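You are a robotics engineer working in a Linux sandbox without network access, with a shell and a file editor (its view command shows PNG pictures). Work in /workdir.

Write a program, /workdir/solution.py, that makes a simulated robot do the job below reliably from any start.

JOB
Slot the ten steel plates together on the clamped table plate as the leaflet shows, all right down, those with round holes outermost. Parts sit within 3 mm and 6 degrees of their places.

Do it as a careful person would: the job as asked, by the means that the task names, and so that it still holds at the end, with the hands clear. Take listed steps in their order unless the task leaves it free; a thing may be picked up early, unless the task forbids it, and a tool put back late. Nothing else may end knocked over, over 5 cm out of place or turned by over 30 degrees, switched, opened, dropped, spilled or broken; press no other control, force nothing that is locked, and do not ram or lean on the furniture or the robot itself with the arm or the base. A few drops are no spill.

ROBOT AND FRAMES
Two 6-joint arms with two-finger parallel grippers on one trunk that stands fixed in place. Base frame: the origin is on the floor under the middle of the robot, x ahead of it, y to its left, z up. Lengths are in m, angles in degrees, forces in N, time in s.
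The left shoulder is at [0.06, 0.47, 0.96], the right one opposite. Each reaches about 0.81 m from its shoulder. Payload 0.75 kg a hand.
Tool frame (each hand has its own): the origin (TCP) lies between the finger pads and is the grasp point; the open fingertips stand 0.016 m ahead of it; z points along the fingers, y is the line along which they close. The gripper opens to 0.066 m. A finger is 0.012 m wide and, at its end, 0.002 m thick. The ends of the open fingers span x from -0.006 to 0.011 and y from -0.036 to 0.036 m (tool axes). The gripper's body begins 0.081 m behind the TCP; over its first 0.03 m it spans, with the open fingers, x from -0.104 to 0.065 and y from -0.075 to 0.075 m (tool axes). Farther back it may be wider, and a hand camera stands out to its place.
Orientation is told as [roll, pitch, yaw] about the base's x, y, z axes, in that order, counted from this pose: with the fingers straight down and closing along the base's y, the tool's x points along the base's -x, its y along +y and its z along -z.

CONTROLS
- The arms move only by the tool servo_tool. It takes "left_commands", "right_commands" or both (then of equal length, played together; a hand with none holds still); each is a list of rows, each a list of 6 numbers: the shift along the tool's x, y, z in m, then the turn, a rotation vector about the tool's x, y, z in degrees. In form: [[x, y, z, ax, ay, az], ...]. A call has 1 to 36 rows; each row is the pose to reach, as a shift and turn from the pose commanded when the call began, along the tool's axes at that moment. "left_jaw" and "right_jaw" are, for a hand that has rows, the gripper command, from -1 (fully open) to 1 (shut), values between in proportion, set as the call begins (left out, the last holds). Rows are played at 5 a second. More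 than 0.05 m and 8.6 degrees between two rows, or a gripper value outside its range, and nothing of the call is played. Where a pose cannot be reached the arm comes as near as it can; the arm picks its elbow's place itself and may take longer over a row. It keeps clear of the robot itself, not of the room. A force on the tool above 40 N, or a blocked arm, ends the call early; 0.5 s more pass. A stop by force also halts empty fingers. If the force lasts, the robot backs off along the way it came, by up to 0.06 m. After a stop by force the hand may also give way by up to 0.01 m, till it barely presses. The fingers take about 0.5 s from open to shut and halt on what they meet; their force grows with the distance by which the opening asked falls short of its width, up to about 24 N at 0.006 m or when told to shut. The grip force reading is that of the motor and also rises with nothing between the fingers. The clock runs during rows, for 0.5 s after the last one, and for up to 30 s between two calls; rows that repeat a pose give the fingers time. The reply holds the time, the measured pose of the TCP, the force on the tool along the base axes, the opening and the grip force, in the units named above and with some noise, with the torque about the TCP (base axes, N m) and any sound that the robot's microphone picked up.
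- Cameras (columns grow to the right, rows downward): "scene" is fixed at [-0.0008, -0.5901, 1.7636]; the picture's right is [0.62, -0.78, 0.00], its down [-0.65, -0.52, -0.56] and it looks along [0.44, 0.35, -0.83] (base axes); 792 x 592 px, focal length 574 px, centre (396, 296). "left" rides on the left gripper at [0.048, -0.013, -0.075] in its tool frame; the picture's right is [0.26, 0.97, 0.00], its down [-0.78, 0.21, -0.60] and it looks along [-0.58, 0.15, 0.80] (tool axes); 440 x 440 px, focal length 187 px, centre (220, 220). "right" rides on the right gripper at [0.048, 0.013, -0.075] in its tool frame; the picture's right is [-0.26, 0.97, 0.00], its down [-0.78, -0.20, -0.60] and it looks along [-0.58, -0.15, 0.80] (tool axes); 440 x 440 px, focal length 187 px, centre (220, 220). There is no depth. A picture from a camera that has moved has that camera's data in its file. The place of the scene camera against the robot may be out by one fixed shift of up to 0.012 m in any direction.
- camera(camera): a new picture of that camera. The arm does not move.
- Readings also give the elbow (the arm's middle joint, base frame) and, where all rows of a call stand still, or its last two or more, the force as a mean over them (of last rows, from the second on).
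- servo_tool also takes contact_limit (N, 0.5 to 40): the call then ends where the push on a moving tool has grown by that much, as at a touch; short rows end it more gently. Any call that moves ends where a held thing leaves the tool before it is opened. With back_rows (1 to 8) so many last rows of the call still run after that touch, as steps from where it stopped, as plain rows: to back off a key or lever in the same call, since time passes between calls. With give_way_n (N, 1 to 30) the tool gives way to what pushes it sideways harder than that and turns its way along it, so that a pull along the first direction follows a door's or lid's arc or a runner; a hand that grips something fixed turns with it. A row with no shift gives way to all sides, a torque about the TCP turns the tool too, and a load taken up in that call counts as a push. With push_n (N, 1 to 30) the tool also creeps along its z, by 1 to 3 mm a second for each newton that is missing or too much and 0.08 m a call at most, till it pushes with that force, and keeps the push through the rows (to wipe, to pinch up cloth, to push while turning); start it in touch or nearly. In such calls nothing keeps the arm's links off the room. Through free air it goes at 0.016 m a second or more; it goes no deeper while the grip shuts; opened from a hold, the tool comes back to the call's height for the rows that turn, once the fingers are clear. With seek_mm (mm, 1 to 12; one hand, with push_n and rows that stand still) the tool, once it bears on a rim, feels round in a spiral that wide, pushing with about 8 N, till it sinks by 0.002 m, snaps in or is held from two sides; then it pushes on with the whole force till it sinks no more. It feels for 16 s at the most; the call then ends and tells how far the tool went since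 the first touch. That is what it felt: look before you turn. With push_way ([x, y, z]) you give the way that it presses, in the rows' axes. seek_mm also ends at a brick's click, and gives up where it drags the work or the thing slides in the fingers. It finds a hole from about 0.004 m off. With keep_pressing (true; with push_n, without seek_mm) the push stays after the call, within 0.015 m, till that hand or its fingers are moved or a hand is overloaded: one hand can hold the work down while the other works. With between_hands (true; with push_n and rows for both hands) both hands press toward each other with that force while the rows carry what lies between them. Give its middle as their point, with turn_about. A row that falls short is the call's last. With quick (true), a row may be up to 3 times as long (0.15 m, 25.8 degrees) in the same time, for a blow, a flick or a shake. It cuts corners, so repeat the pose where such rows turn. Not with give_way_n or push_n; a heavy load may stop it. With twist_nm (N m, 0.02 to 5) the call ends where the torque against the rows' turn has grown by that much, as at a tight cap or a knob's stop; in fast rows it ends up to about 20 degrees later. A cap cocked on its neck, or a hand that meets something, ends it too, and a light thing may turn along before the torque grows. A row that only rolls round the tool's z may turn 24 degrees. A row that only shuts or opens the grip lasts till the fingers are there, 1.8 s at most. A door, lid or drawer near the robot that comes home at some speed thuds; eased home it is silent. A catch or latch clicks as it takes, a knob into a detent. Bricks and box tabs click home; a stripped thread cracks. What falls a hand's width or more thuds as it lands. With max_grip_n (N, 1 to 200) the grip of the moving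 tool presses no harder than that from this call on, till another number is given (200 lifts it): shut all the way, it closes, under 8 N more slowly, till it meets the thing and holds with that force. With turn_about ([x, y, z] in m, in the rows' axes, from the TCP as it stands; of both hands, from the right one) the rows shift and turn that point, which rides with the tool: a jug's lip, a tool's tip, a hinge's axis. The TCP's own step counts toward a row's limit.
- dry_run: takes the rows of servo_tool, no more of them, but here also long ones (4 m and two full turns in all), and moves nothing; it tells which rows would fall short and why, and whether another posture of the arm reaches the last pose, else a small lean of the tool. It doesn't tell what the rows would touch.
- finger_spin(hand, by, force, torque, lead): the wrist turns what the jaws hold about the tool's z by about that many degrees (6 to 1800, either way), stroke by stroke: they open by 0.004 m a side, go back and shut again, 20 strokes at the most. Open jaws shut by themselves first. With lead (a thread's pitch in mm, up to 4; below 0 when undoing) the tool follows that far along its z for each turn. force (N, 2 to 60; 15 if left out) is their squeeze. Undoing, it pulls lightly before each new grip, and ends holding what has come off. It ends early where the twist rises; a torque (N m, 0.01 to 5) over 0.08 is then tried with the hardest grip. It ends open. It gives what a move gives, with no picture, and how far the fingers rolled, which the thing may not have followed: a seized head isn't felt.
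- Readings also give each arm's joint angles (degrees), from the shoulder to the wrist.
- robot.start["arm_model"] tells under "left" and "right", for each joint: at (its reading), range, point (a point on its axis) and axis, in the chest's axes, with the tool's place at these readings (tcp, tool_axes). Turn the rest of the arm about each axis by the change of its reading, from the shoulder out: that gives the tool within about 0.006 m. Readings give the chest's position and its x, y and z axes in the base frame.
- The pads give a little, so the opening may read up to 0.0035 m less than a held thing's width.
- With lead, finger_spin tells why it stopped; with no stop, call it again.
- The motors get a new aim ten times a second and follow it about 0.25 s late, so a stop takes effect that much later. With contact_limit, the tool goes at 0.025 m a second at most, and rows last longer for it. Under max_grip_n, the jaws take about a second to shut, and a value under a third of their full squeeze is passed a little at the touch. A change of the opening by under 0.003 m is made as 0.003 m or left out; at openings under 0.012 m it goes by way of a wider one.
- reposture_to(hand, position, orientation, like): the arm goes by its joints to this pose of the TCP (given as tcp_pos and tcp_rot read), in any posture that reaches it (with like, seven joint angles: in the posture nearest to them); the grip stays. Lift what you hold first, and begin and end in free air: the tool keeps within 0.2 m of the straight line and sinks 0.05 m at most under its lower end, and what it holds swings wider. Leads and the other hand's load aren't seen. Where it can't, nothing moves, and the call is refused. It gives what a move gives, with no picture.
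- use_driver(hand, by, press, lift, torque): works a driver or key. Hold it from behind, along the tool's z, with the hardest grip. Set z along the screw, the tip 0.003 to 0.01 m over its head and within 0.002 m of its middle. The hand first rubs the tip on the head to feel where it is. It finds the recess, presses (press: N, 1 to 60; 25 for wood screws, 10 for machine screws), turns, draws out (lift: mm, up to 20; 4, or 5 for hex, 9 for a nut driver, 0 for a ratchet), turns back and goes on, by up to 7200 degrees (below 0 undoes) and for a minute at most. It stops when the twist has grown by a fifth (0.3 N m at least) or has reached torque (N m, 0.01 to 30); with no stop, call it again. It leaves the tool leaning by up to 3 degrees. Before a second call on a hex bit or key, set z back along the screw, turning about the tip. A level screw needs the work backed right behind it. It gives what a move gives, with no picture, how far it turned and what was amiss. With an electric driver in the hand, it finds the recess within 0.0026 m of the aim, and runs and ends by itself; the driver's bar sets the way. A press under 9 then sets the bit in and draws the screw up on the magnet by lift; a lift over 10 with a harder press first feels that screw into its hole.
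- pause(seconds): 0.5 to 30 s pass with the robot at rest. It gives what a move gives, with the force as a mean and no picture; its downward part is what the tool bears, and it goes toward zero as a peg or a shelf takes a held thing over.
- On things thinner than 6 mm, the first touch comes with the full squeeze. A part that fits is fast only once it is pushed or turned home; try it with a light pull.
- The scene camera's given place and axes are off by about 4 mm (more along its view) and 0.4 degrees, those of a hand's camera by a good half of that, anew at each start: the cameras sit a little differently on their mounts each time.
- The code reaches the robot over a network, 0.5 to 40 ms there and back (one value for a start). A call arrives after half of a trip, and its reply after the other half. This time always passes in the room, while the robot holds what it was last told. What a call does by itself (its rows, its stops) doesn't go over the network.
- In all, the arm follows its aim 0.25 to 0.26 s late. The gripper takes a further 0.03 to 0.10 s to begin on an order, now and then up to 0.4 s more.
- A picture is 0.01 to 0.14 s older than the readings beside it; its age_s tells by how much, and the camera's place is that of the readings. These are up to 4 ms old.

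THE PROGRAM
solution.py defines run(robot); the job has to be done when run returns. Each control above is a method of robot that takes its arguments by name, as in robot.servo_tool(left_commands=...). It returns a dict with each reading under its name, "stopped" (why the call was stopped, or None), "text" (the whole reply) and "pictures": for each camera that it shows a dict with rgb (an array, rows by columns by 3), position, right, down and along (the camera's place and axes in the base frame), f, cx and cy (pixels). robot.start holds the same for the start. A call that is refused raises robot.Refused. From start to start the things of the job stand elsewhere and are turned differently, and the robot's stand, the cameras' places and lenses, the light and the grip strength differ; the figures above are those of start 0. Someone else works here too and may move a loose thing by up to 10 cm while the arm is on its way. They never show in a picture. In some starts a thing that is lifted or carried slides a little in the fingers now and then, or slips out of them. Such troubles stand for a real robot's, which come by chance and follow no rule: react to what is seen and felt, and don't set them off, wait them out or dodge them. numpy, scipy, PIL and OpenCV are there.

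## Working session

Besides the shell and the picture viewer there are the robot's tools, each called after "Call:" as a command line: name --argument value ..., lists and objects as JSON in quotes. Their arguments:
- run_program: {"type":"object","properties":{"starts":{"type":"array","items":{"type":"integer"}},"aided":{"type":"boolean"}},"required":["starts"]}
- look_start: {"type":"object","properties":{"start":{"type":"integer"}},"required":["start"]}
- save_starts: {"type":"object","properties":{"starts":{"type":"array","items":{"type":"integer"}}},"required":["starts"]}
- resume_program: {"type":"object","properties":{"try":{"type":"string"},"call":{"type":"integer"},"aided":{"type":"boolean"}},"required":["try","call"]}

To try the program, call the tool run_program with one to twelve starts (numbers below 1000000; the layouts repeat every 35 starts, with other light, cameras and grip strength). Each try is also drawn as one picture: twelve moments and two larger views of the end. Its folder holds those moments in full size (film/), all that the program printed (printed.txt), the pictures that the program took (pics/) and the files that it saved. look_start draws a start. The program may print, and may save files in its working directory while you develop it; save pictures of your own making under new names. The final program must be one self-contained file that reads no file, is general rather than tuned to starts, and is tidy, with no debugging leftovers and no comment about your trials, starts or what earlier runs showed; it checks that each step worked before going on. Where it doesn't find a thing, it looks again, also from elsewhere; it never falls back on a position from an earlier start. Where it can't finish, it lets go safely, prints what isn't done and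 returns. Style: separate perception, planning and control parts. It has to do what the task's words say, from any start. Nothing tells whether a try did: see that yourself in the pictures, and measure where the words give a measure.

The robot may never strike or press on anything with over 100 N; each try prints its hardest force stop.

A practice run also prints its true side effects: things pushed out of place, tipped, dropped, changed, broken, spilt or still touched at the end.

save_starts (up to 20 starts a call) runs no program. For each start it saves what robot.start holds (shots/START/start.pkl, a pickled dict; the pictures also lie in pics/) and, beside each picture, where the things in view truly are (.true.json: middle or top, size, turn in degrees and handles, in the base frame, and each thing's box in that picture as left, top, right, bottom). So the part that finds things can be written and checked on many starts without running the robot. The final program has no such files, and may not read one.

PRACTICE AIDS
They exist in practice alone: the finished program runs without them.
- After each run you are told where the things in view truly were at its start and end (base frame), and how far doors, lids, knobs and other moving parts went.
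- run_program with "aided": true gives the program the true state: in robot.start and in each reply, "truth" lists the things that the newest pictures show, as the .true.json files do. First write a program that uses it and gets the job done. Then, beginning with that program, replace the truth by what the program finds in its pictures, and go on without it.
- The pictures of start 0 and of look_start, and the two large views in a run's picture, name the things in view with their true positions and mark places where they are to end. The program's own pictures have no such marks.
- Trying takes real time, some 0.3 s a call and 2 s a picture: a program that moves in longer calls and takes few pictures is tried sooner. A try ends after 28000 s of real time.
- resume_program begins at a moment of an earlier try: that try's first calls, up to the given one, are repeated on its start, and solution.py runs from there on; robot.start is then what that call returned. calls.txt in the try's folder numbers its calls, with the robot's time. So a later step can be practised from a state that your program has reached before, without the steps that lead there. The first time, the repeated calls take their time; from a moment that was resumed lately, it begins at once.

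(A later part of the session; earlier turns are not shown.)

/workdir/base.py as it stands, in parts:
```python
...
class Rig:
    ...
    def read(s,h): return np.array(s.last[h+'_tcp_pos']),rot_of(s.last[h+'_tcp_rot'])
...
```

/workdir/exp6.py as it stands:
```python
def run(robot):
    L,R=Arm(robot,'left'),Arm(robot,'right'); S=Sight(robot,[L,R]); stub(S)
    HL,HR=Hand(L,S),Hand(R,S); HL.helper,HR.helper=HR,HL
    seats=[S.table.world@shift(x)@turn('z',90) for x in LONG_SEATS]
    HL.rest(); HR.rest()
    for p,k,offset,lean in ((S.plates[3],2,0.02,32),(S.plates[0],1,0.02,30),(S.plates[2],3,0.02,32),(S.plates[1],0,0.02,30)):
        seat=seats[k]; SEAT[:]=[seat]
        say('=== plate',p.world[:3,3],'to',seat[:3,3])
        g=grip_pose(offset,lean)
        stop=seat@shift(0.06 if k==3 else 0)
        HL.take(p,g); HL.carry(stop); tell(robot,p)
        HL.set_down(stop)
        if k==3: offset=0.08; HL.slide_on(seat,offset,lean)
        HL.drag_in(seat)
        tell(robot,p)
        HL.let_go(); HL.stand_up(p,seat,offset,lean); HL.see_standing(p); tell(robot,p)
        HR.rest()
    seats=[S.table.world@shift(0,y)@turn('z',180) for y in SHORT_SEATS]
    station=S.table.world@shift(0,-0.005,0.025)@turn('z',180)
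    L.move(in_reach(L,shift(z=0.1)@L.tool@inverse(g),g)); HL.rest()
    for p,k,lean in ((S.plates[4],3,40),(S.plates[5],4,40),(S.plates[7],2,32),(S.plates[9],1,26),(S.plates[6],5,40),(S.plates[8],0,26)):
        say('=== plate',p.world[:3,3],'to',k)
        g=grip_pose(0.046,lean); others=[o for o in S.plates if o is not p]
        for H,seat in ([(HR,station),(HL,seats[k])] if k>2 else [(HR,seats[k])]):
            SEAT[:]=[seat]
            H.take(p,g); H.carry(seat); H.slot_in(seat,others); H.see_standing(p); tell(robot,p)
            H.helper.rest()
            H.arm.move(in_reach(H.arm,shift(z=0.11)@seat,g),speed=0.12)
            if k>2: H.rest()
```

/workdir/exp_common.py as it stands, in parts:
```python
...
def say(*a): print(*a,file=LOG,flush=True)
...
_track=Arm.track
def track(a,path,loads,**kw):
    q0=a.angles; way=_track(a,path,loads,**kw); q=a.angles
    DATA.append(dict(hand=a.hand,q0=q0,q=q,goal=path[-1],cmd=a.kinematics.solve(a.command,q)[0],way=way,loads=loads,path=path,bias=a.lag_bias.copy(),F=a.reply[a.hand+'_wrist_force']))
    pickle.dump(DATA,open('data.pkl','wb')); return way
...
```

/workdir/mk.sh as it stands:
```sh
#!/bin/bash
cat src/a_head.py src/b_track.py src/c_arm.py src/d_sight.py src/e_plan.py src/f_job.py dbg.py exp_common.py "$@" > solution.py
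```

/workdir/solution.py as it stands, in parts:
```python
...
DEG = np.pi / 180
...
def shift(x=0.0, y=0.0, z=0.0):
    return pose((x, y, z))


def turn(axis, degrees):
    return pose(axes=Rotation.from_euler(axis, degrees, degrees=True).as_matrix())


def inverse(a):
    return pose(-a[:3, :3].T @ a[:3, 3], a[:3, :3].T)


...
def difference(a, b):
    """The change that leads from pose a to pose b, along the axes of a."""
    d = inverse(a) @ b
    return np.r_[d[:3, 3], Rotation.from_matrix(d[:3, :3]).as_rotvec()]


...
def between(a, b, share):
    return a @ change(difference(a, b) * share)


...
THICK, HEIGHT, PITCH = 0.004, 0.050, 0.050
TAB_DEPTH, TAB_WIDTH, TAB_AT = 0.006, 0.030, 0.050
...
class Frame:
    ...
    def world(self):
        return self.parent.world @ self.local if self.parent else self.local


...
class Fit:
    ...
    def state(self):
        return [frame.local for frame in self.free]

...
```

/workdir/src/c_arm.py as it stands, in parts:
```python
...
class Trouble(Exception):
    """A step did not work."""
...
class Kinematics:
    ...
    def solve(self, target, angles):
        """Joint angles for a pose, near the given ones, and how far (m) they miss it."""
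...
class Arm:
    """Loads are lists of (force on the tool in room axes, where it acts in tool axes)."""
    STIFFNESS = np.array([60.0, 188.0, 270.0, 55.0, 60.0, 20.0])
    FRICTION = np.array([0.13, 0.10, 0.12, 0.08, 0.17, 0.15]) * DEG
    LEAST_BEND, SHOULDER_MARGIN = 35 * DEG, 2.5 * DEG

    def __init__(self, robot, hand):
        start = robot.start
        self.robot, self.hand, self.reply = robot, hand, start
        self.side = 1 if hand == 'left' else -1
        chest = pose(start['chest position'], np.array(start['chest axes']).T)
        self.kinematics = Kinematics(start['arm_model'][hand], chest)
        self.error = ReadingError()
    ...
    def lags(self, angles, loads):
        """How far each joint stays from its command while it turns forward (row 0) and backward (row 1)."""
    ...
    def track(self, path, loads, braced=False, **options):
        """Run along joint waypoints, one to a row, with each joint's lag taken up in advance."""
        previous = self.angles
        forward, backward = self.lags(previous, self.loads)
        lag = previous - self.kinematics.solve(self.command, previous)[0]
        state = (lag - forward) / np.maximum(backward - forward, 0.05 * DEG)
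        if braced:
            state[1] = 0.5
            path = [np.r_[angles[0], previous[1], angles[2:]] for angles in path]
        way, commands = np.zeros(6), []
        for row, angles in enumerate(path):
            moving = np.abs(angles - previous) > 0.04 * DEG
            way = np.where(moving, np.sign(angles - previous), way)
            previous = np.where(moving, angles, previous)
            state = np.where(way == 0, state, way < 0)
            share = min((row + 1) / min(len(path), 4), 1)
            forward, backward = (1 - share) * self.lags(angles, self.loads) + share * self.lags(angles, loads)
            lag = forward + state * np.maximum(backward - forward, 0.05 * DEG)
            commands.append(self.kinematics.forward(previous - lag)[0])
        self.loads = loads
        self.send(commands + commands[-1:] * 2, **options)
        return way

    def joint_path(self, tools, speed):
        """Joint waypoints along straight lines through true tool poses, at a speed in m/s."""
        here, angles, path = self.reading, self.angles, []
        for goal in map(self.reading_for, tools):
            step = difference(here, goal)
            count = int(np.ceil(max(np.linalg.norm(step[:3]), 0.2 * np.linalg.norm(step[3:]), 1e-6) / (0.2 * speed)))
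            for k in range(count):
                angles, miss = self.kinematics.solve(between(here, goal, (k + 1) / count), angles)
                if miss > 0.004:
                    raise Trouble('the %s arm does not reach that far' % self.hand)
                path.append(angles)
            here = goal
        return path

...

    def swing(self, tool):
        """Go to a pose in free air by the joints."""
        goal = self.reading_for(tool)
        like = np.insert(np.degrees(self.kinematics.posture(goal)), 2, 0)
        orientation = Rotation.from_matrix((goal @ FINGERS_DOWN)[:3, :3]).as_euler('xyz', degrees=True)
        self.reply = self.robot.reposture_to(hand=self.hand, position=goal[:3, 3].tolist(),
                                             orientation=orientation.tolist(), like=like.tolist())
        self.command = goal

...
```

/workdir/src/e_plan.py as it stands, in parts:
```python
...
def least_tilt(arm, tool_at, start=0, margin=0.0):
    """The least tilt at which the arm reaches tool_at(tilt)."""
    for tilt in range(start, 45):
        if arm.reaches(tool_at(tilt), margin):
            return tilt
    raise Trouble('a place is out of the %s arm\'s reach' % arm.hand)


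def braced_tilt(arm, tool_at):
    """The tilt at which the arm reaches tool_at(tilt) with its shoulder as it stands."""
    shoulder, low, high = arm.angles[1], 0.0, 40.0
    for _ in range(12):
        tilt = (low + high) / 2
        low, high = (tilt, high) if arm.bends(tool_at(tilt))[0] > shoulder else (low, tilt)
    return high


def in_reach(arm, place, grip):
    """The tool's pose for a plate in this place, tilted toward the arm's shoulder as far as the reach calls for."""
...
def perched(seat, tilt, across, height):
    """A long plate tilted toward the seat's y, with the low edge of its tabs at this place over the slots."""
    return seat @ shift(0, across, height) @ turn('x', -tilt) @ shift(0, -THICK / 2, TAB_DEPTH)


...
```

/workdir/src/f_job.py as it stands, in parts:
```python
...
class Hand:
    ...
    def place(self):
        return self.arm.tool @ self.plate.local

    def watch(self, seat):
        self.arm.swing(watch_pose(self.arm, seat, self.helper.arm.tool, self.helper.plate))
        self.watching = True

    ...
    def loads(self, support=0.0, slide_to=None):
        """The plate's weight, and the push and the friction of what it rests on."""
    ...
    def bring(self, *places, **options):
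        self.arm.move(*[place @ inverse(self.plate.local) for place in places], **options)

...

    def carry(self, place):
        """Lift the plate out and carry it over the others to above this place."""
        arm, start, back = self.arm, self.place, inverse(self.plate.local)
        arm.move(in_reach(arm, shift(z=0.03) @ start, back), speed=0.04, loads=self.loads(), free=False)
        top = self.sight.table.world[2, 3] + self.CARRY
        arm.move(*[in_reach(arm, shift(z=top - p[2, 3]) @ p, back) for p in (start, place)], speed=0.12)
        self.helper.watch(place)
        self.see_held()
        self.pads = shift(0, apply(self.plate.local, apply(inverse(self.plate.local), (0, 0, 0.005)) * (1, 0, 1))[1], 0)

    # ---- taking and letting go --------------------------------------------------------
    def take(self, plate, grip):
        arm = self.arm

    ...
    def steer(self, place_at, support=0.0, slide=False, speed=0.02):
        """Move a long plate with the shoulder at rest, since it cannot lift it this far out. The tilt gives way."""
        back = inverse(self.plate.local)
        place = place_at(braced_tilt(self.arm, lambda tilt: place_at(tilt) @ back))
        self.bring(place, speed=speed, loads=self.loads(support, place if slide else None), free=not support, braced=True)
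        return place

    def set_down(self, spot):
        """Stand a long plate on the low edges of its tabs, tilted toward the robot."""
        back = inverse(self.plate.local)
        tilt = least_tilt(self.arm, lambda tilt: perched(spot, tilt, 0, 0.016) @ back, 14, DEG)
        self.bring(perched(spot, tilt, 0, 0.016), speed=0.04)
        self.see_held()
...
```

```bash
cd /workdir && for s in 2 3 4; do cat runs/011_start$s/log.txt; done; cat an5.py; python3 an5.py runs/011_start3/data.pkl 0 99
```

```text
=== plate [0.66 0.31 0.75] to [0.6  0.01 0.75]
> take
   go l [ 0.  -0.9  1.4  0.1 -0.2  0. ] q [ 3. 61. 38. 33. 77. 86.] F [6.2, -0.4, 3.7] w 0.0261
#0  l surprise [-0.3  2.5 -1.4 -1.1 -0.4  1. ] sup 0.69
      plate moved [ 0.1  0.8  0.   0.9 -0.  -0. ] sup [0.75] off [305.1 -52.2  -6.    0.9  -0.   -0. ] tabs [[-50.1, -12.0], [-50.1, -11.9]] t 2.4
   go l [-0.3  0.7 -2.8  0.   0.1 -0.1] q [ 4. 66. 37. 32. 75. 84.] F [-22.6, 1.9, 3.2] w 0.0261
#1  l surprise [-0.1  0.1 -0.5 -0.   0.   0.1] sup 0.68
      plate moved [-0.1  1.   0.1  1.2 -0.  -0. ] sup [0.84] off [305.  -51.2  -5.9   2.1  -0.   -0. ] tabs [[-48.9, -11.8], [-49.0, -11.8]] t 2.0
   go l [-1.4 -0.4 -2.4  0.4  0.6  0.1] q [ 4. 65. 37. 31. 76. 85.] F [6.5, -0.5, -6.0] w 0.0261
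> close_on
> carry
=== plate [0.66 0.31 0.75] to [0.6  0.01 0.75]
> take
   go l [ 0.4 -0.1  1.   0.1 -0.2 -0.2] q [ 3. 61. 38. 33. 78. 86.] F [3.4, -0.2, 4.0] w 0.026
#0  l surprise [-7.2 -0.3  1.2 -0.   3.7 -0.8] sup 0.63
      plate moved [ 0.1  0.6  0.4  0.6 -0.1  0. ] sup [0.7] off [305.1 -52.4  -5.6   0.6  -0.1   0. ] tabs [[-50.3, -11.7], [-50.3, -11.5]] t 2.3
   go l [ 0.3 -0.5  0.4 -0.2  0.2  0.1] q [ 3. 66. 36. 33. 74. 85.] F [-18.8, 0.6, 3.3] w 0.026
#1  l surprise [-1.  -0.8 -0.7 -0.1  0.1 -0. ] sup 0.64
      plate moved [-0.  -0.7  0.2 -0.6  0.1 -0.1] sup [0.67] off [305.  -53.1  -5.4  -0.   -0.   -0. ] tabs [[-51.0, -11.4], [-51.1, -11.4]] t 2.1
   go l [-0.2 -0.6 -2.9  0.1  0.3 -0.1] q [ 3. 66. 36. 33. 74. 84.] F [23.9, -1.4, -4.7] w 0.026
> close_on
> carry
   go l [ -0.5   4.  -20.9   0.5   0.6   0.1] q [ 3. 65. 36. 32. 75. 86.] F [27.6, -2.7, -15.6] w 0.0037
=== plate [0.66 0.31 0.75] to [0.6  0.01 0.75]
> take
   go l [ 0.   0.3  1.1  0.  -0.2  0.1] q [ 3. 61. 38. 33. 77. 86.] F [3.9, -0.6, 3.4] w 0.0259
#0  l surprise [ 3.4  7.6 10.9 -5.2 -2.2  1.1] sup 0.50
      plate moved [-0.2  1.   0.5  0.4  0.1  0.2] sup [0.56] off [304.8 -52.   -5.5   0.4   0.1   0.2] tabs [[-50.1, -11.5], [-49.7, -11.6]] t 2.7
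   go l [ 0.9  0.   0.2  0.  -0.3  0. ] q [ 6. 66. 37. 28. 75. 87.] F [2.4, 0.3, 2.3] w 0.0259
#1  l surprise [ 0.7 -0.8 -0.6 -0.2  0.2  0. ] sup 0.54
      plate moved [ 0.1  0.5  1.   1.5  0.  -0.2] sup [0.7] off [304.8 -51.4  -4.5   1.9   0.1  -0. ] tabs [[-49.2, -10.4], [-49.2, -10.5]] t 2.1
   go l [-0.1 -1.  -1.8 -0.   0.2 -0.2] q [ 6. 67. 35. 27. 77. 88.] F [-20.2, 2.3, 2.5] w 0.0259
> close_on
> carry
import pickle,sys,numpy as np
np.set_printoptions(suppress=True,linewidth=220,precision=2)
D=pickle.load(open(sys.argv[1],'rb'))
for d in D[int(sys.argv[2]):int(sys.argv[3])]:
    g=np.degrees
    print(d['hand'][0],'q',g(d['q']).round(0),'want',g(d['goal']-d['q0']).round(1),'err',g(d['q']-d['goal']).round(2),'lag',g(d['q']-d['cmd']).round(2),'F',d['F'],'L%.0f'%-sum(f[2] for f,_ in d['loads']))
l q [ 3. 61. 38. 33. 78. 86.] want [-0.2  5.2  1.6  1.1 -5.1 -3. ] err [ 0.05 -0.03 -0.17 -0.15  0.05 -0.11] lag [ 0.16  0.44 -0.17 -0.52  0.22  0.04] F [3.4, -0.2, 4.0] L0
l q [ 3. 66. 36. 33. 74. 85.] want [-0.   5.  -1.9  0.5 -3.8 -1.4] err [-0.02  0.27 -0.56  0.15  0.36  0.23] lag [ 0.13  0.74  0.16 -0.27  0.55  0.35] F [-18.8, 0.6, 3.3] L0
l q [ 3. 66. 36. 33. 74. 84.] want [-0.1 -0.7  1.3 -0.  -1.1 -0.9] err [ 0.06  0.66 -0.84 -0.15  0.4   0.28] lag [ 0.2   3.69 -0.9  -0.44  0.72  0.47] F [23.9, -1.4, -4.7] L0
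l q [ 3. 65. 36. 32. 75. 86.] want [ 0.  -2.7 -0.4 -0.4  2.6  1.8] err [-0.27  2.11 -0.4  -0.3  -0.69 -0.59] lag [-0.01  6.3   0.5  -0.63 -0.84 -0.74] F [27.6, -2.7, -15.6] L4
```

```bash
cd /workdir && python3 - <<'E'
s=open('src/c_arm.py').read()
s=s.replace('''        if braced:
            state[1] = 0.5
            path = [np.r_[angles[0], previous[1], angles[2:]] for angles in path]
''','')
s=s.replace('''            state = np.where(way == 0, state, way < 0)
''','''            state = np.where(way == 0, state, way < 0)
            if braced:
                state[1] = np.clip(state[2], 0.25, 0.8)
''')
a=s.index("    def joint_path("); b=s.index("    def swing(")
s=s[:a]+'''    def joint_path(self, tools, speed, braced):
        """Joint waypoints through true tool poses at a speed in m/s: along straight lines or, braced, by the joints."""
        here, path = self.reading, [self.angles]
        for goal in map(self.reading_for, tools):
            step = difference(here, goal)
            count = int(np.ceil(max(np.linalg.norm(step[:3]), 0.2 * np.linalg.norm(step[3:]), 1e-6) / (0.2 * speed)))
            for share in [1] if braced else np.arange(1, count + 1) / count:
                angles, miss = self.kinematics.solve(between(here, goal, share), path[-1])
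                if miss > 0.004:
                    raise Trouble('the %s arm does not reach that far' % self.hand)
                if braced:
                    angles[1] = path[0][1]
                path += list(np.linspace(path[-1], angles, 1 + (count if braced else 1))[1:])
            here = goal
        return path[1:]

    def move(self, *tools, speed=0.08, loads=None, free=True, braced=False, **options):
        """Move through true tool poses. In free air, what is left over improves the model of the lags."""
        path = self.joint_path(tools, speed, braced)
        if loads is not None:
            path += path[-1:] * (4 - len(path))
        way = self.track(path, self.loads if loads is None else loads, braced, **options)
        if free:
            left_over = np.clip(self.angles - path[-1], -0.5 * DEG, 0.5 * DEG)
            self.lag_bias += 0.35 * left_over * np.array([way > 0, way < 0])

    def can_raise(self, loads):
        """Whether the shoulder's motor is strong enough to raise these loads from here."""
        return self.lags(self.angles, loads)[1, 1] < self.MOST_LAG

'''+s[b:]
s=s.replace("LEAST_BEND, SHOULDER_MARGIN = 35 * DEG, 2.5 * DEG","LEAST_BEND, SHOULDER_MARGIN, MOST_LAG = 35 * DEG, 2.5 * DEG, 3.85 * DEG")
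open('src/c_arm.py','w').write(s)
s=open('src/e_plan.py').read()
s=s.replace("arm.angles[1], 0.0, 40.0\n    for _ in range(12):","arm.angles[1], -20.0, 40.0\n    for _ in range(16):")
open('src/e_plan.py','w').write(s)
s=open('src/f_job.py').read()
a=s.index("    def carry("); b=s.index("        self.helper.watch(place)")
s=s[:a]+'''    def carry(self, place):
        """Lift the plate out and carry it over the others to above this place."""
        arm, start, back = self.arm, self.place, inverse(self.plate.local)
        if arm.can_raise(self.loads()):
            arm.move(in_reach(arm, shift(z=0.03) @ start, back), speed=0.04, loads=self.loads(), free=False)
            top = self.sight.table.world[2, 3] + self.CARRY
            arm.move(*[in_reach(arm, shift(z=top - p[2, 3]) @ p, back) for p in (start, place)], speed=0.12)
        else:
            top = start[2, 3] + HEIGHT + TAB_DEPTH + 0.014
            for spot, height, speed in ((start, start[2, 3] + 0.03, 0.04), (start, top, 0.04),
                                        (between(start, place, 0.5), top, 0.12), (place, top, 0.12)):
                self.steer(lambda tilt: shift(z=height - spot[2, 3]) @ spot @ turn('x', -tilt), speed=speed)
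'''+s[b:]
s=s.replace('''        back = inverse(self.plate.local)
        tilt = least_tilt(self.arm, lambda tilt: perched(spot, tilt, 0, 0.016) @ back, 14, DEG)
        self.bring(perched(spot, tilt, 0, 0.016), speed=0.04)
''','''        back = inverse(self.plate.local)

        def tool_at(tilt):
            return perched(spot, tilt, 0, 0.016) @ back
        tilt = least_tilt(self.arm, tool_at, 14, DEG)
        if tilt < braced_tilt(self.arm, tool_at):
            self.arm.move(tool_at(tilt), speed=0.04)
        else:
            self.steer(lambda tilt: perched(spot, tilt, 0, 0.016), speed=0.04)
''')
open('src/f_job.py','w').write(s)
s=open('exp_common.py').read()
s=s.replace("def track(a,path,loads,**kw):\n    q0=a.angles; way=_track(a,path,loads,**kw)","def track(a,path,loads,braced=False,**kw):\n    q0=a.angles; way=_track(a,path,loads,braced,**kw)")
open('exp_common.py','w').write(s)
s=open('exp6.py').read()
s=s.replace("def run(robot):","def run(robot):\n    try: run2(robot)\n    except Trouble as e:\n        import traceback; say(traceback.format_exc()[-1500:]); print(e)\ndef run2(robot):")
open('exp6.py','w').write(s)
E
./mk.sh exp6.py; python3 -c "import ast;ast.parse(open('solution.py').read())"
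```

```text
(no output)
```

Call:
run_program --starts '[2,3,4]' --aided true

```text
start 2: the program ran to its end; ended at 393 s after 263 calls; force stops 1, the hardest at 40 N; side effects: slot short is still touched; picture: runs/012_start2/film.png
truly, at the start (base frame, m): long holed plate middle [0.606, 0.31, 0.77], turned -90.0 degrees; long plain rib middle [0.502, 0.31, 0.77], turned -90.0 degrees; long plain rib middle [0.658, 0.31, 0.77], turned -90.0 degrees; long holed plate middle [0.554, 0.31, 0.77], turned -90.0 degrees; short holed plate middle [0.58, -0.277, 0.773], turned 0.0 degrees; short plain rib middle [0.58, -0.185, 0.773], turned 0.0 degrees; short plain rib middle [0.58, -0.231, 0.773], turned 0.0 degrees; short plain rib middle [0.58, -0.323, 0.773], turned 0.0 degrees; short plain rib middle [0.58, -0.415, 0.773], turned 0.0 degrees; short holed plate middle [0.58, -0.369, 0.773], turned 0.0 degrees
truly, at the end (base frame, m): long holed plate middle [0.654, 0.005, 0.776], turned -90.0 degrees; long plain rib middle [0.554, 0.005, 0.776], turned -90.0 degrees; long plain rib middle [0.604, 0.005, 0.776], turned -90.0 degrees; long holed plate middle [0.504, 0.005, 0.776], turned -90.0 degrees; short holed plate middle [0.58, -0.277, 0.773], turned 0.0 degrees; short plain rib middle [0.579, 0.03, 0.779], turned 0.0 degrees; short plain rib middle [0.579, 0.007, 0.804], turned -1.0 degrees; short plain rib middle [0.58, -0.323, 0.773], turned 0.0 degrees; short plain rib middle [0.58, -0.415, 0.773], turned 0.0 degrees; short holed plate middle [0.58, -0.369, 0.773], turned 0.0 degrees; table top leaflet middle [0.823, -0.084, 0.873], turned -92.0 degrees
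the left arm was stopped: stopped in row 6 (left hand): the force on the tool passed its limit at 40 N (the readings are from after the stop); the commanded pose is now the measured one

start 3: the program ran to its end; ended at 241 s after 165 calls; force stops 0; side effects: slot long is still touched; picture: runs/012_start3/film.png
truly, at the start (base frame, m): long holed plate middle [0.606, 0.31, 0.77], turned -90.0 degrees; long plain rib middle [0.502, 0.31, 0.77], turned -90.0 degrees; long plain rib middle [0.658, 0.31, 0.77], turned -90.0 degrees; long holed plate middle [0.554, 0.31, 0.77], turned -90.0 degrees; short holed plate middle [0.58, -0.277, 0.773], turned 0.0 degrees; short plain rib middle [0.58, -0.185, 0.773], turned 0.0 degrees; short plain rib middle [0.58, -0.231, 0.773], turned 0.0 degrees; short plain rib middle [0.58, -0.323, 0.773], turned 0.0 degrees; short plain rib middle [0.58, -0.415, 0.773], turned 0.0 degrees; short holed plate middle [0.58, -0.369, 0.773], turned 0.0 degrees; red tray middle [0.48, 0.67, 0.752], turned -90.0 degrees; burnt insulator middle [0.43, 0.93, 0.746], turned -90.0 degrees
truly, at the end (base frame, m): long holed plate middle [0.655, 0.005, 0.776], turned -90.0 degrees; long plain rib middle [0.555, 0.005, 0.776], turned -90.0 degrees; long plain rib middle [0.605, 0.005, 0.776], turned -90.0 degrees; long holed plate middle [0.504, 0.003, 0.782], turned -90.0 degrees; short holed plate middle [0.58, -0.277, 0.773], turned 0.0 degrees; short plain rib middle [0.58, -0.185, 0.773], turned 0.0 degrees; short plain rib middle [0.58, -0.231, 0.773], turned 0.0 degrees; short plain rib middle [0.58, -0.323, 0.773], turned 0.0 degrees; short plain rib middle [0.58, -0.415, 0.773], turned 0.0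 degrees; short holed plate middle [0.58, -0.369, 0.773], turned 0.0 degrees; table top leaflet middle [0.825, -0.076, 0.873], turned -95.0 degrees
the tabs of a long plate did not go into their slots

start 4: the program ran to its end; ended at 257 s after 179 calls; force stops 0; side effects: slot short is still touched; picture: runs/012_start4/film.png
truly, at the start (base frame, m): long holed plate middle [0.606, 0.31, 0.77], turned -90.0 degrees; long plain rib middle [0.502, 0.31, 0.77], turned -90.0 degrees; long plain rib middle [0.658, 0.31, 0.77], turned -90.0 degrees; long holed plate middle [0.554, 0.31, 0.77], turned -90.0 degrees; short holed plate middle [0.58, -0.277, 0.773], turned 0.0 degrees; short plain rib middle [0.58, -0.185, 0.773], turned 0.0 degrees; short plain rib middle [0.58, -0.231, 0.773], turned 0.0 degrees; short plain rib middle [0.58, -0.323, 0.773], turned 0.0 degrees; short plain rib middle [0.58, -0.415, 0.773], turned 0.0 degrees; short holed plate middle [0.58, -0.369, 0.773], turned 0.0 degrees
truly, at the end (base frame, m): long holed plate middle [0.655, 0.006, 0.776], turned -90.0 degrees; long plain rib middle [0.555, 0.006, 0.776], turned -90.0 degrees; long plain rib middle [0.602, 0.006, 0.776], turned -90.0 degrees; long holed plate middle [0.505, 0.005, 0.776], turned -90.0 degrees; short holed plate middle [0.58, -0.277, 0.773], turned 0.0 degrees; short plain rib middle [0.579, -0.003, 0.835], turned 0.0 degrees; short plain rib middle [0.58, -0.231, 0.773], turned 0.0 degrees; short plain rib middle [0.58, -0.323, 0.773], turned 0.0 degrees; short plain rib middle [0.58, -0.415, 0.773], turned 0.0 degrees; short holed plate middle [0.58, -0.369, 0.773], turned 0.0 degrees; table top leaflet middle [0.789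, -0.043, 0.873], turned -93.0 degrees
the right arm does not reach that far
```

```bash
cd /workdir && cut -c1-190 runs/012_start2/log.txt | sed -n 1,215p
```

```text
=== plate [0.66 0.31 0.75] to [0.6  0.01 0.75]
> take
   go l [-0.3 -1.5  1.2 -0.2 -0.   0.3] q [ 3. 61. 39. 33. 77. 86.] F [4.0, -0.5, 2.3] w 0.0261
#0  l surprise [-0.4  2.4 -1.7 -1.  -0.4  1.1] sup 0.68
      plate moved [-0.   0.8  0.   0.9 -0.   0. ] sup [0.75] off [305.  -52.2  -6.    0.9  -0.    0. ] tabs [[-50.2, -11.9], [-50.1, -11.9]] t 2.4
   go l [-1.9  0.1 -3.   0.1  0.1 -0.2] q [ 4. 65. 38. 32. 75. 84.] F [-15.4, 1.4, 3.3] w 0.0261
#1  l surprise [-0.   0.2 -0.1 -0.1  0.1  0.1] sup 0.69
      plate moved [-0.1  0.2  0.1  0.2  0.1  0. ] sup [0.77] off [304.9 -52.1  -5.8   1.1   0.1   0. ] tabs [[-50.0, -11.7], [-49.9, -11.9]] t 2.1
   go l [-0.9  0.4 -4.   0.3  0.1 -0.1] q [ 4. 66. 37. 32. 76. 84.] F [-21.4, 1.7, 1.5] w 0.0261
> close_on
> carry
> steer
   go l [-1.9 -0.8 -4.3  0.1  0.5 -0.3] q [ 4. 66. 31. 31. 82. 88.] F [-2.1, 0.9, -9.5] w 0.0038
> steer
   go l [ 1.   1.6 -0.8 -0.1 -0.3  0.1] q [ 4. 66. 23. 31. 89. 92.] F [-1.9, 0.2, -9.2] w 0.0038
> steer
   go l [ 1.7 -1.3  2.1 -0.2 -0.5  0.2] q [ 19.  66.  23.  29.  80. 105.] F [21.7, -6.7, -5.8] w 0.0038
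> steer
   go l [-0.7  0.6 -0.5  0.2  0.3  0.2] q [ 35.  66.  25.  20.  61. 115.] F [-16.4, 11.7, -4.2] w 0.0038
> watch
#2  l surprise [ 0.7 -0.2  1.8 -0.7  0.5 -0.1] sup 0.65 r surprise [ 0.1 -7.4 -0.1  2.   2.1 -1. ] sup 0.68
      plate moved [ 0.2 -1.7 -0.4 -0.  -0.2 -0.1] sup [0.68 0.66] off [  0.3  -1.2  65.6 -15.1   0.2   0.1] tabs [[-0.9, 59.4], [-0.8, 59.1]] t 4.2
   TRUTH long plain rib [0.6, 0.005, 0.841] -90.0 15 [0.813, 0.869] mine [600.49   5.37 840.83] tilt 15.1
> set_down
> steer
   go l [ 2.6 -0.7  9.3 -0.6 -0.5  0.3] q [ 35.  65.  33.  21.  53. 111.] F [5.6, -3.3, 0.6] w 0.0038
#3  l surprise [ 0.  -0.  -0.8  0.   0.   0. ] sup 0.68 r surprise [ 0.6  0.6  0.3  0.1 -0.1  0.1] sup 0.69
      plate moved [ 0.1  0.   0.1  0.1  0.  -0. ] sup [0.72 0.63] off [ -0.9  -3.2  31.2 -16.7   0.5   0.4] tabs [[-3.3, 25.4], [-2.8, 24.4]] t 3.6
> steer
   go l [ 0.9 -1.4  2.5 -0.4  0.   0.3] q [ 36.  65.  36.  21.  49. 110.] F [6.7, -5.0, -2.0] w 0.0038
> steer
   go l [-0.7 -0.2  0.5  0.  -0.1 -0.2] q [ 36.  65.  36.  21.  49. 110.] F [2.5, -3.0, -3.0] w 0.0038
> steer
   go l [-1.9  0.1 -1.6  0.6  0.2 -0.3] q [ 36.  65.  38.  21.  48. 109.] F [7.3, -4.9, 1.3] w 0.0038
> drag_in
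> steer
   go l [-0.4  0.1 -0.9  0.4 -0.3 -0.2] q [ 36.  65.  38.  21.  47. 109.] F [5.3, -5.1, 0.8] w 0.0038
#4  l surprise [ 0.5  0.3  0.2 -0.2  0.2  0. ] sup 0.66 r surprise [-0.2 -0.1 -0.   0.  -0.1  0. ] sup 0.70
      plate moved [-0.  -0.3 -0.1 -0.4  0.2  0.3] sup [0.79 0.7 ] off [  0.5   1.    2.4 -18.1   0.    0. ] tabs [[1.1, -3.9], [1.1, -3.9]] t 2.7
   TRUTH long plain rib [0.597, 0.005, 0.778] -90.0 18 [0.751, 0.805] mine [597.13   5.49 777.35] tilt 18.1
> let_go
> stand_up
   go l [ 0.9 -1.8  4.9 -0.3 -0.1 -0.2] q [ 36.  65.  36.  20.  45. 108.] F [1.6, -1.0, -3.3] w 0.0128
#5  l surprise [ 0.1  0.2 -0.2 -0.1 -0.   0.1] sup 0.65 r surprise [-0.   0.1  0.1 -0.   0.  -0. ] sup 0.69
      plate moved [ 0.3  0.3 -0.   1.   0.  -0. ] sup [0.79 0.75] off [ 0.3  0.3 -0.   1.   0.  -0. ] tabs [[2.4, -6.0], [2.4, -6.0]] t 2.7
> withdraw
   go l [-0.1  0.8 -0.4  0.2  0.5  0.3] q [ 36.  61.  37.  18.  48. 110.] F [6.3, -4.5, -4.2] w 0.0217
#6  l surprise [-0.1  0.1  0.2  0.   0.  -0.1] sup 0.65 r surprise [ 0.2  0.1  0.1 -0.   0.1 -0. ] sup 0.67
      plate moved [ 0.1  0.  -0.  -0.7 -0.1  0. ] sup [0.74 0.75] off [ 0.4  0.3 -0.1  0.4 -0.   0. ] tabs [[2.3, -6.1], [2.4, -6.0]] t 2.7
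   TRUTH long plain rib [0.605, 0.005, 0.776] -90.0 0 [0.748, 0.804] mine [604.82   5.41 775.91] tilt 0.4
=== plate [0.5  0.31 0.75] to [0.55 0.01 0.75]
> take
   go l [ 1.  -1.4 -3.3 -0.1  0.4 -0. ] q [ 6. 31. 95. 35. 57. 74.] F [3.4, -0.9, 2.2] w 0.0258
#7  l surprise [-0.4  0.3 -0.7  0.3 -0.   0.4] sup 0.73
      plate moved [-0.   0.1 -0.   0.1  0.  -0. ] sup [0.75] off [305.   53.1  -6.    0.1   0.   -0. ] tabs [[55.1, -12.0], [55.1, -12.0]] t 1.4
   go l [-1.9 -0.3 -0.7  0.2  0.5 -0.1] q [ 6. 35. 96. 37. 53. 70.] F [2.6, -0.1, 4.0] w 0.0258
#8  l surprise [-0.1  0.2 -0.   0.2 -0.   0.1] sup 0.71
      plate moved [-0. -0.  0. -0. -0.  0.] sup [0.72] off [305.   53.1  -6.    0.1  -0.    0. ] tabs [[55.0, -12.0], [55.1, -12.0]] t 1.4
   go l [ 1.9  0.   1.5  0.  -0.4 -0.4] q [ 6. 35. 96. 38. 53. 70.] F [-10.9, 1.0, 2.0] w 0.0258
> close_on
> carry
   go l [ 2.1 -0.   3.9 -0.3 -0.  -0. ] q [ 6. 32. 95. 36. 57. 73.] F [4.0, -0.1, -8.7] w 0.0038
   go l [-0.4 -2.1  2.8  0.   0.   0. ] q [ 37.  58.  34.  21.  67. 120.] F [-19.3, 15.1, -6.6] w 0.0038
> watch
#9  l surprise [-0.6  0.2 -0.5  0.   0.1  0. ] sup 0.68 r surprise [-0.2 -1.6 -1.  -0.4  0.3 -0.4] sup 0.70
      plate moved [-0.1 -0.   0.3  0.  -0.2 -0. ] sup [0.67 0.62] off [-2.   1.2 87.6 -6.8 -0.2  0. ] tabs [[2.4, 81.2], [2.5, 81.6]] t 2.7
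   TRUTH long plain rib [0.551, 0.003, 0.864] -90.0 7 [0.836, 0.891] mine [551.18   2.95 863.44] tilt 6.8
> set_down
> steer
   go l [-0.   1.4  1.5 -0.  -0.1  0.1] q [ 37.  57.  48.  22.  52. 113.] F [7.0, -5.3, -1.6] w 0.0038
#10  l surprise [ 0.2 -0.3  0.2  0.1  0.1  0.1] sup 0.71 r surprise [ 0.4  0.8 -0.1  0.1 -0.2  0.1] sup 0.70
      plate moved [-0.2  0.2 -0.3  0.1  0.2 -0. ] sup [0.77 0.76] off [ 0.9 -1.1 23.7 -9.8  0.1  0.1] tabs [[-0.2, 17.5], [-0.0, 17.3]] t 2.7
> steer
   go l [ 0.9 -0.4  1.1 -0.1  0.1  0.2] q [ 38.  57.  49.  22.  49. 113.] F [7.7, -5.7, -2.5] w 0.0038
> steer
   go l [ 0.8 -0.4  1.1 -0.1 -0.1  0.2] q [ 38.  57.  49.  22.  49. 113.] F [8.2, -5.6, -2.3] w 0.0038
> steer
   go l [-0.6  0.2 -1.4  0.  -0.   0.1] q [ 38.  57.  50.  22.  49. 113.] F [9.7, -6.3, -3.4] w 0.0038
> steer
   go l [-1.7  0.2 -3.7  0.1 -0.2 -0.3] q [ 38.  57.  52.  22.  46. 111.] F [6.7, -5.7, -1.3] w 0.0038
> drag_in
> steer
   go l [-0.3  0.2 -0.5  0.1 -0.2 -0.3] q [ 38.  57.  52.  22.  46. 111.] F [-1.8, 0.1, -6.4] w 0.0038
#11  l surprise [ 0.  -0.2  0.3  0.   0.1  0.1] sup 0.68 r surprise [-0.1  0.1 -0.1 -0.  -0.1 -0. ] sup 0.69
      plate moved [ 0.3 -0.3  0.  -0.4 -0.4  0.2] sup [0.77 0.74] off [  0.4   0.7   1.9 -12.5  -0.5   0.1] tabs [[1.2, -4.7], [1.5, -4.0]] t 2.7
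   TRUTH long plain rib [0.549, 0.005, 0.778] -90.0 13 [0.749, 0.806] mine [549.52   5.18 777.42] tilt 12.5
> let_go
> stand_up
   go l [ 0.2 -0.4 -0.1 -0.1 -0.1  0. ] q [ 38.  57.  52.  20.  43. 111.] F [5.5, -3.6, -4.1] w 0.0128
#12  l surprise [-0.1  0.  -0.  -0.  -0.   0.1] sup 0.72 r surprise [-0.2  0.  -0.1  0.  -0.1  0. ] sup 0.70
      plate moved [ 0.2  0.2  0.   0.2 -0.   0. ] sup [0.71 0.75] off [ 0.2  0.2  0.   0.2 -0.   0. ] tabs [[2.2, -6.0], [2.2, -6.0]] t 2.7
> withdraw
   go l [ 0.4 -1.1  3.  -0.2  0.1  0.1] q [ 38.  54.  50.  19.  48. 114.] F [0.6, -1.8, -4.6] w 0.0217
#13  l surprise [-0.   0.1  0.1  0.  -0.  -0. ] sup 0.69 r surprise [ 0.   0.  -0.1 -0.  -0.  -0. ] sup 0.69
      plate moved [ 0.1  0.  -0.1  0.1 -0.   0. ] sup [0.71 0.75] off [ 0.3  0.2 -0.1  0.2 -0.1  0.1] tabs [[2.2, -6.1], [2.3, -6.0]] t 2.8
   TRUTH long plain rib [0.555, 0.005, 0.776] -90.0 0 [0.748, 0.804] mine [554.86   5.3  775.92] tilt 0.2
=== plate [0.61 0.31 0.75] to [0.66 0.01 0.75]
> take
   go l [-1.1  1.5 -0.5 -0.2 -0.1 -0.2] q [ 4. 49. 61. 33. 72. 81.] F [3.1, -0.3, 4.0] w 0.0258
#14  l surprise [-0.3  0.3  0.1  0.  -0.   0. ] sup 0.72
      plate moved [-0.  -0.  -0.  -0.1  0.   0. ] sup [0.67] off [305.   49.   -6.   -0.1   0.    0. ] tabs [[51.0, -12.0], [51.0, -12.1]] t 1.6
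   go l [-1.8  1.6  0.4 -0.2  0.4  0. ] q [ 4. 53. 62. 34. 68. 79.] F [-2.6, -0.1, 2.2] w 0.0258
#15  l surprise [ 0.1 -0.3 -0.1  0.1 -0.1  0.1] sup 0.75
      plate moved [-0.1  0.   0.   0.  -0.  -0. ] sup [0.64] off [304.9  49.   -6.   -0.1   0.   -0. ] tabs [[51.0, -12.0], [51.0, -12.0]] t 1.8
   go l [-1.5 -0.2 -0.7 -0.1  0.2 -0.2] q [ 4. 53. 61. 34. 68. 79.] F [-11.4, 0.9, 2.5] w 0.0258
> close_on
> carry
   go l [ 0.7 -0.3  2.3 -0.1 -0.2 -0.2] q [ 4. 50. 61. 33. 70. 81.] F [1.2, -0.5, -9.5] w 0.0038
   go l [-0.2  0.1  2.3 -0.2 -0.3 -0.1] q [ 29.  57.  38.  22.  52. 102.] F [-19.3, 11.6, -2.9] w 0.0038
> watch
#16  l surprise [ 0.9  0.8 -0.4  0.   0.1  0. ] sup 0.67 r surprise [ 1.1 -1.4  1.2  0.   0.   0.1] sup 0.72
      plate moved [ 0.  -0.  -0.1 -0.1 -0.2 -0.1] sup [0.6  0.58] off [ 60.7  -0.9  87.  -23.3  -0.1  -0.1] tabs [[-1.4, 80.5], [-1.5, 80.8]] t 2.9
   TRUTH long holed plate [0.647, 0.065, 0.861] -90.0 23 [0.835, 0.888] mine [647.22  65.68 861.16] tilt 23.3
> set_down
   go l [ 1.9 -0.1 -0.8 -0.1 -0.3  0.1] q [ 29.  64.  37.  25.  49. 100.] F [-13.9, 8.4, -1.0] w 0.0038
#17  l surprise [ 0.1 -0.2 -0.1  0.1  0.1  0.1] sup 0.67 r surprise [ 0.7  0.5  0.3  0.1 -0.1  0.1] sup 0.71
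      plate moved [ 0.   0.1  0.1  0.1  0.1 -0. ] sup [0.66 0.67] off [ 59.7  -1.8  21.6 -21.1   0.1   0.1] tabs [[-2.1, 15.3], [-2.0, 15.1]] t 2.7
> steer
   go l [ 0.6 -0.3  0.6 -0.1 -0.2  0.1] q [29. 64. 39. 25. 47. 99.] F [10.2, -5.0, -2.2] w 0.0038
> steer
   go l [-0.4  0.   0.  -0.1 -0.2  0.1] q [29. 64. 41. 26. 44. 98.] F [15.1, -7.3, 5.9] w 0.0038
> slide_on
#18  l surprise [0.5 0.1 0.2 0.1 0.1 0.1] sup 0.64 r surprise [-0.1  0.2  0.2 -0.   0.   0. ] sup 0.71
      plate moved [ 0.3 -0.1  0.2 -0.1 -0.4  0. ] sup [0.69 0.68] off [ 60.5   0.2   5.8 -22.2  -0.3   0.3] tabs [[-0.5, -0.7], [0.0, -0.3]] t 2.8
> let_go
   go l [-0.8 -1.1 -1.5  0.  -0.3 -0. ] q [22. 65. 37. 29. 57. 96.] F [-11.3, 4.1, 1.6] w 0.0128
#19  l surprise [-0.1 -0.  -0.3 -0.   0.2 -0.1] sup 0.60 r surprise [ 0.2 -0.  -0.   0.   0.  -0. ] sup 0.72
      plate moved [ 4.8 -0.2 -1.  -4.   0.4 -1.6] sup [0.75 0.64] off [ 65.3  -1.2   5.4 -18.    0.2  -1.6] tabs [[0.3, -0.9], [-2.5, -0.9]] t 3.1
> close_on
#20  l surprise [ 0.  -0.1  0.   0.  -0.  -0. ] sup 0.63 r surprise [ 0.1  0.  -0.   0.   0.   0. ] sup 0.72
      plate moved [ 0.7  0.5 -0.4  0.1 -0.3 -0.3] sup [0.71 0.55] off [ 65.9  -2.6   5.4 -13.6  -0.1  -0.8] tabs [[-1.4, -1.0], [-2.7, -0.7]] t 2.6
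> press
   go l [-6.5 -6.7 -0.7  0.   0.5 -0.9] q [29. 65. 39. 25. 47. 99.] F [-12.1, 9.0, 4.7] w 0.0038
#21  l surprise [ 0.2 -0.  -0.  -0.   0.1  0. ] sup 0.64 r surprise [0.1 0.1 0.  0.  0.  0. ] sup 0.71
      plate moved [ 0.4 -0.6  0.  -0.4 -0.2  0.2] sup [0.72 0.7 ] off [  1.5   7.5   5.6 -20.8  -0.   -0.6] tabs [[7.8, -0.8], [6.8, -0.6]] t 2.8
> steer
   go l [-2.  -2.9 -0.5  0.  -0.2 -0.6] q [30. 65. 40. 25. 44. 98.] F [9.1, -6.4, 0.4] w 0.0038
#22  l surprise [ 0.2  0.2 -0.1 -0.   0.1 -0. ] sup 0.63 r surprise [-0.  -0.1 -0.1  0.  -0.   0. ] sup 0.71
      plate moved [-0.1  0.6 -0.1  0.3  0.  -0.3] sup [0.71 0.67] off [ -3.    3.5   5.4 -22.7   0.1  -0.9] tabs [[3.8, -1.0], [2.2, -0.9]] t 2.9
> drag_in
> steer
   go l [ 2.2  1.9  1.4 -0.3 -0.1  0.1] q [29. 65. 40. 26. 44. 98.] F [5.3, -10.6, 3.3] w 0.0038
#23  l surprise [ 0.   0.   0.1 -0.   0.   0.1] sup 0.66 r surprise [-0.1 -0.1  0.  -0.  -0.  -0. ] sup 0.71
      plate moved [ 0.1  0.1 -0.1 -0.  -0.2 -0.1] sup [0.72 0.67] off [  1.9  -0.7   5.4 -22.3  -0.    0.2] tabs [[-1.3, -0.9], [-1.0, -1.0]] t 2.7
> steer
   go l [-0.8 -0.5 -1.1  0.3 -0.4 -0.4] q [30. 65. 41. 25. 44. 98.] F [6.9, 2.8, 0.9] w 0.0038
#24  l surprise [ 0.1  0.2 -0.   0.   0.  -0.1] sup 0.65 r surprise [ 0.1  0.2 -0.1  0.   0.   0. ] sup 0.71
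      plate moved [ 0.2 -1.6  0.  -1.2 -0.1  0.6] sup [0.73 0.68] off [ -0.1   1.3   2.8 -23.8  -0.2   0. ] tabs [[0.6, -3.7], [0.8, -3.3]] t 2.6
   TRUTH long holed plate [0.645, 0.005, 0.777] -90.0 24 [0.751, 0.804] mine [644.85   4.84 776.93] tilt 23.8
> let_go
> stand_up
   go l [ 0.3 -0.5  1.1  0.   0.  -0.1] q [29. 65. 40. 24. 41. 96.] F [-1.6, 0.2, -3.0] w 0.0128
#25  l surprise [ 0.3  0.5 -0.  -0.  -0.1  0.1] sup 0.38 r surprise [-0.1 -0.2 -0.2  0.1 -0.1  0. ] sup 0.56
      plate moved [-0.1  0.1 -0.3  0.2 -0.2  0.1] sup [0.74 0.58] off [-0.1  0.1 -0.3  0.2 -0.2  0.1] tabs [[2.1, -6.5], [2.2, -6.2]] t 2.7
> withdraw
   go l [ 0.3  0.2  3.   0.  -0.2 -0.3] q [29. 61. 39. 22. 45. 98.] F [-4.3, 1.7, -5.0] w 0.022
#26  l surprise [ 0.1  0.1 -0.2 -0.1 -0.  -0. ] sup 0.48 r surprise [ 0.1 -0.1 -0.3  0.1 -0.   0. ] sup 0.56
      plate moved [ 0.2 -0.   0.  -0.1 -0.   0. ] sup [0.69 0.59] off [ 0.1  0.1 -0.3  0.1 -0.2  0.1] tabs [[2.0, -6.4], [2.2, -6.1]] t 2.7
   TRUTH long holed plate [0.655, 0.005, 0.776] -90.0 0 [0.748, 0.804] mine [654.93   5.   775.71] tilt 0.2
=== plate [0.55 0.31 0.75] to [0.5  0.01 0.75]
> take
   go l [ 0.4  0.4  0.3 -0.  -0.4 -0.1] q [ 5. 39. 80. 33. 63. 78.] F [4.2, 0.2, 3.3] w 0.0258
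#27  l surprise [ 0.1  0.  -0.  -0.  -0.1  0. ] sup 0.47
      plate moved [ 0.  0. -0.  0. -0.  0.] sup [0.66] off [305. -49.  -6.   0.  -0.   0.] tabs [[-47.0, -12.1], [-47.0, -12.0]] t 1.2
   go l [ 1.   0.3 -0.  -0.1 -0.2  0.1] q [ 5. 43. 81. 35. 59. 75.] F [0.2, 0.2, 2.8] w 0.0258
#28  l surprise [ 0.1  0.1 -0.1  0.  -0.   0.1] sup 0.00
      plate moved [-0.  0.  0.  0.  0. -0.] sup [0.71] off [305.  -48.9  -6.    0.   -0.   -0. ] tabs [[-46.9, -12.0], [-47.0, -12.0]] t 1.6
   go l [ 0.9 -0.1 -0.1 -0.  -0.2  0. ] q [ 5. 43. 81. 35. 59. 75.] F [1.3, 1.5, 2.9] w 0.0258
> close_on
> carry
   go l [ 0.6 -0.3  0.4 -0.  -0.1 -0.1] q [ 5. 40. 80. 33. 62. 77.] F [1.9, -0.9, -9.4] w 0.0038
   go l [-0.3 -0.2  0.4 -0.1  0.1 -0.1] q [ 38.  51.  48.  25.  65. 120.] F [-14.8, 11.9, -4.3] w 0.0038
> watch
#29  l surprise [-0.4 -0.1  0.6  0.   0.1  0.1] sup 0.58 r surprise [-0.4 -1.4 -0.5 -0.4  0.4 -0.3] sup 0.67
      plate moved [-0.1  0.1 -1.  -0.  -0.1 -0.1] sup [0.64 0.69] off [-0.4  1.  85.1  0.2 -0.  -0.1] tabs [[3.0, 79.1], [2.9, 79.1]] t 2.8
   TRUTH long holed plate [0.504, 0.005, 0.862] -90.0 0 [0.834, 0.89] mine [504.13   4.56 861.1 ] tilt 0.2
> set_down
> steer
   go l [ 1.  -1.8  3.8 -0.4 -0.2 -0.1] q [ 40.  50.  60.  25.  49. 113.] F [6.7, -4.2, -2.0] w 0.0038
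#30  l surprise [-0.2 -0.2 -0.4  0.2 -0.   0.2] sup 0.56 r surprise [ 0.2  0.6 -1.   0.1 -0.   0.2] sup 0.62
      plate moved [0.  0.  0.3 0.1 0.1 0. ] sup [0.68 0.72] off [-2.1 -2.4 26.  -6.1  0.3  0.2] tabs [[-1.2, 20.1], [-0.9, 19.5]] t 3.1
> steer
   go l [ 0.5 -0.9  1.8 -0.1  0.   0.1] q [ 40.  50.  63.  25.  46. 112.] F [6.4, -4.5, -1.9] w 0.0038
> steer
   go l [-1.4  0.6 -1.  -0.   0.2 -0.5] q [ 40.  50.  65.  26.  43. 111.] F [4.8, -4.0, 0.3] w 0.0038
> drag_in
> steer
   go l [ 0.   0.1  0.1  0.2 -0.1  0.1] q [ 41.  50.  66.  25.  41. 111.] F [5.2, -1.4, 2.0] w 0.0038
#31  l surprise [-0.1 -0.2 -0.2  0.   0.   0. ] sup 0.60 r surprise [-0.1  0.4 -0.1 -0.1 -0.1 -0.1] sup 0.63
      plate moved [ 0.1 -0.2  0.2 -0.3  0.1 -0.1] sup [0.72 0.72] off [ 0.2  0.3  0.8 -9.3 -0.2  0. ] tabs [[1.3, -5.5], [1.4, -5.3]] t 2.7
   TRUTH long holed plate [0.501, 0.005, 0.777] -90.0 9 [0.749, 0.805] mine [501.08   5.18 776.54] tilt 9.3
> let_go
> stand_up
   go l [ 0.3 -0.4  1.1  0.1 -0.1 -0.1] q [ 40.  50.  64.  24.  41. 111.] F [1.4, -0.8, -3.0] w 0.0128
#32  l surprise [-0.   0.2  0.1  0.1 -0.   0.1] sup 0.53 r surprise [-0.2  0.1 -0.2 -0.  -0.1 -0. ] sup 0.64
      plate moved [ 0.4  0.1  0.1 -0.4  0.1 -0.2] sup [0.65 0.71] off [ 0.4  0.1  0.1 -0.4  0.1 -0.2] tabs [[2.2, -5.8], [1.9, -6.0]] t 3.2
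> withdraw
   go l [ 0.7  0.7  1.1 -0.4 -0.1  0.2] q [ 40.  47.  63.  22.  45. 114.] F [0.4, -0.9, -4.3] w 0.0217
#33  l surprise [-0.  -0.   0.1 -0.1  0.1  0.1] sup 0.59 r surprise [ 0.1  0.1  0.1 -0.   0.  -0. ] sup 0.63
      plate moved [-0.   0.2 -0.2  0.6 -0.1  0.2] sup [0.78 0.71] off [ 0.3  0.3 -0.1  0.2 -0.   0. ] tabs [[2.3, -6.1], [2.3, -6.1]] t 3.5
   TRUTH long holed plate [0.505, 0.005, 0.776] -90.0 0 [0.748, 0.804] mine [504.8    5.33 775.9 ] tilt 0.2
   go l [-1.1  0.7  0.9 -0.   0.1 -0.2] q [ 40.  41.  54.  18.  59. 120.] F [-2.0, 1.2, -5.7] w 0.0217
=== plate [ 0.58 -0.18  0.75] to 3
> take
   go r [ 0.2  1.5 -1.2  0.1 -0.2  0.1] q [ 41.  34.  95. -60.  30. -92.] F [1.4, 1.6, 2.7] w 0.0261
#34  r surprise [-0.3 -6.1 -0.7 -0.1 -0.1 -1.4] sup 0.60
      plate moved [-0.  -0.1  0.1 -0.2 -0.   0. ] sup [0.74] off [ -0.  184.9 -30.9  -0.2  -0.    0. ] tabs [[186.9, -36.9], [186.9, -36.9]] t 1.7
   go r [-0.3 -1.4  0.9  0.1 -0.2 -0.4] q [ 41.  39.  95. -68.  28. -84.] F [-5.4, -4.7, 3.9] w 0.0261
#35  r surprise [ 0.8 -0.8  0.6 -0.2  0.2 -0.3] sup 0.60
      plate moved [-0.3  0.   0.5  0.  -0.  -0. ] sup [0.72] off [ -0.3 184.9 -30.4  -0.2  -0.   -0. ] tabs [[186.9, -36.4], [186.9, -36.4]] t 1.5
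   go r [ 0.4  0.1  1.1  0.1 -0.1 -0.2] q [ 41.  39.  95. -68.  27. -84.] F [-6.3, -4.9, 4.1] w 0.0261
> close_on
> carry
   go r [-0.8  2.  -1.7 -0.1  0.2  0.2] q [ 41.  36.  95. -61.  29. -92.] F [-1.2, -1.7, -9.8] w 0.0038
   go r [ 0.8 -0.5  1.4 -0.1  0.   0. ] q [  55.   60.   35.  -37.   63. -118.] F [-13.9, -20.3, -3.0] w 0.0038
```

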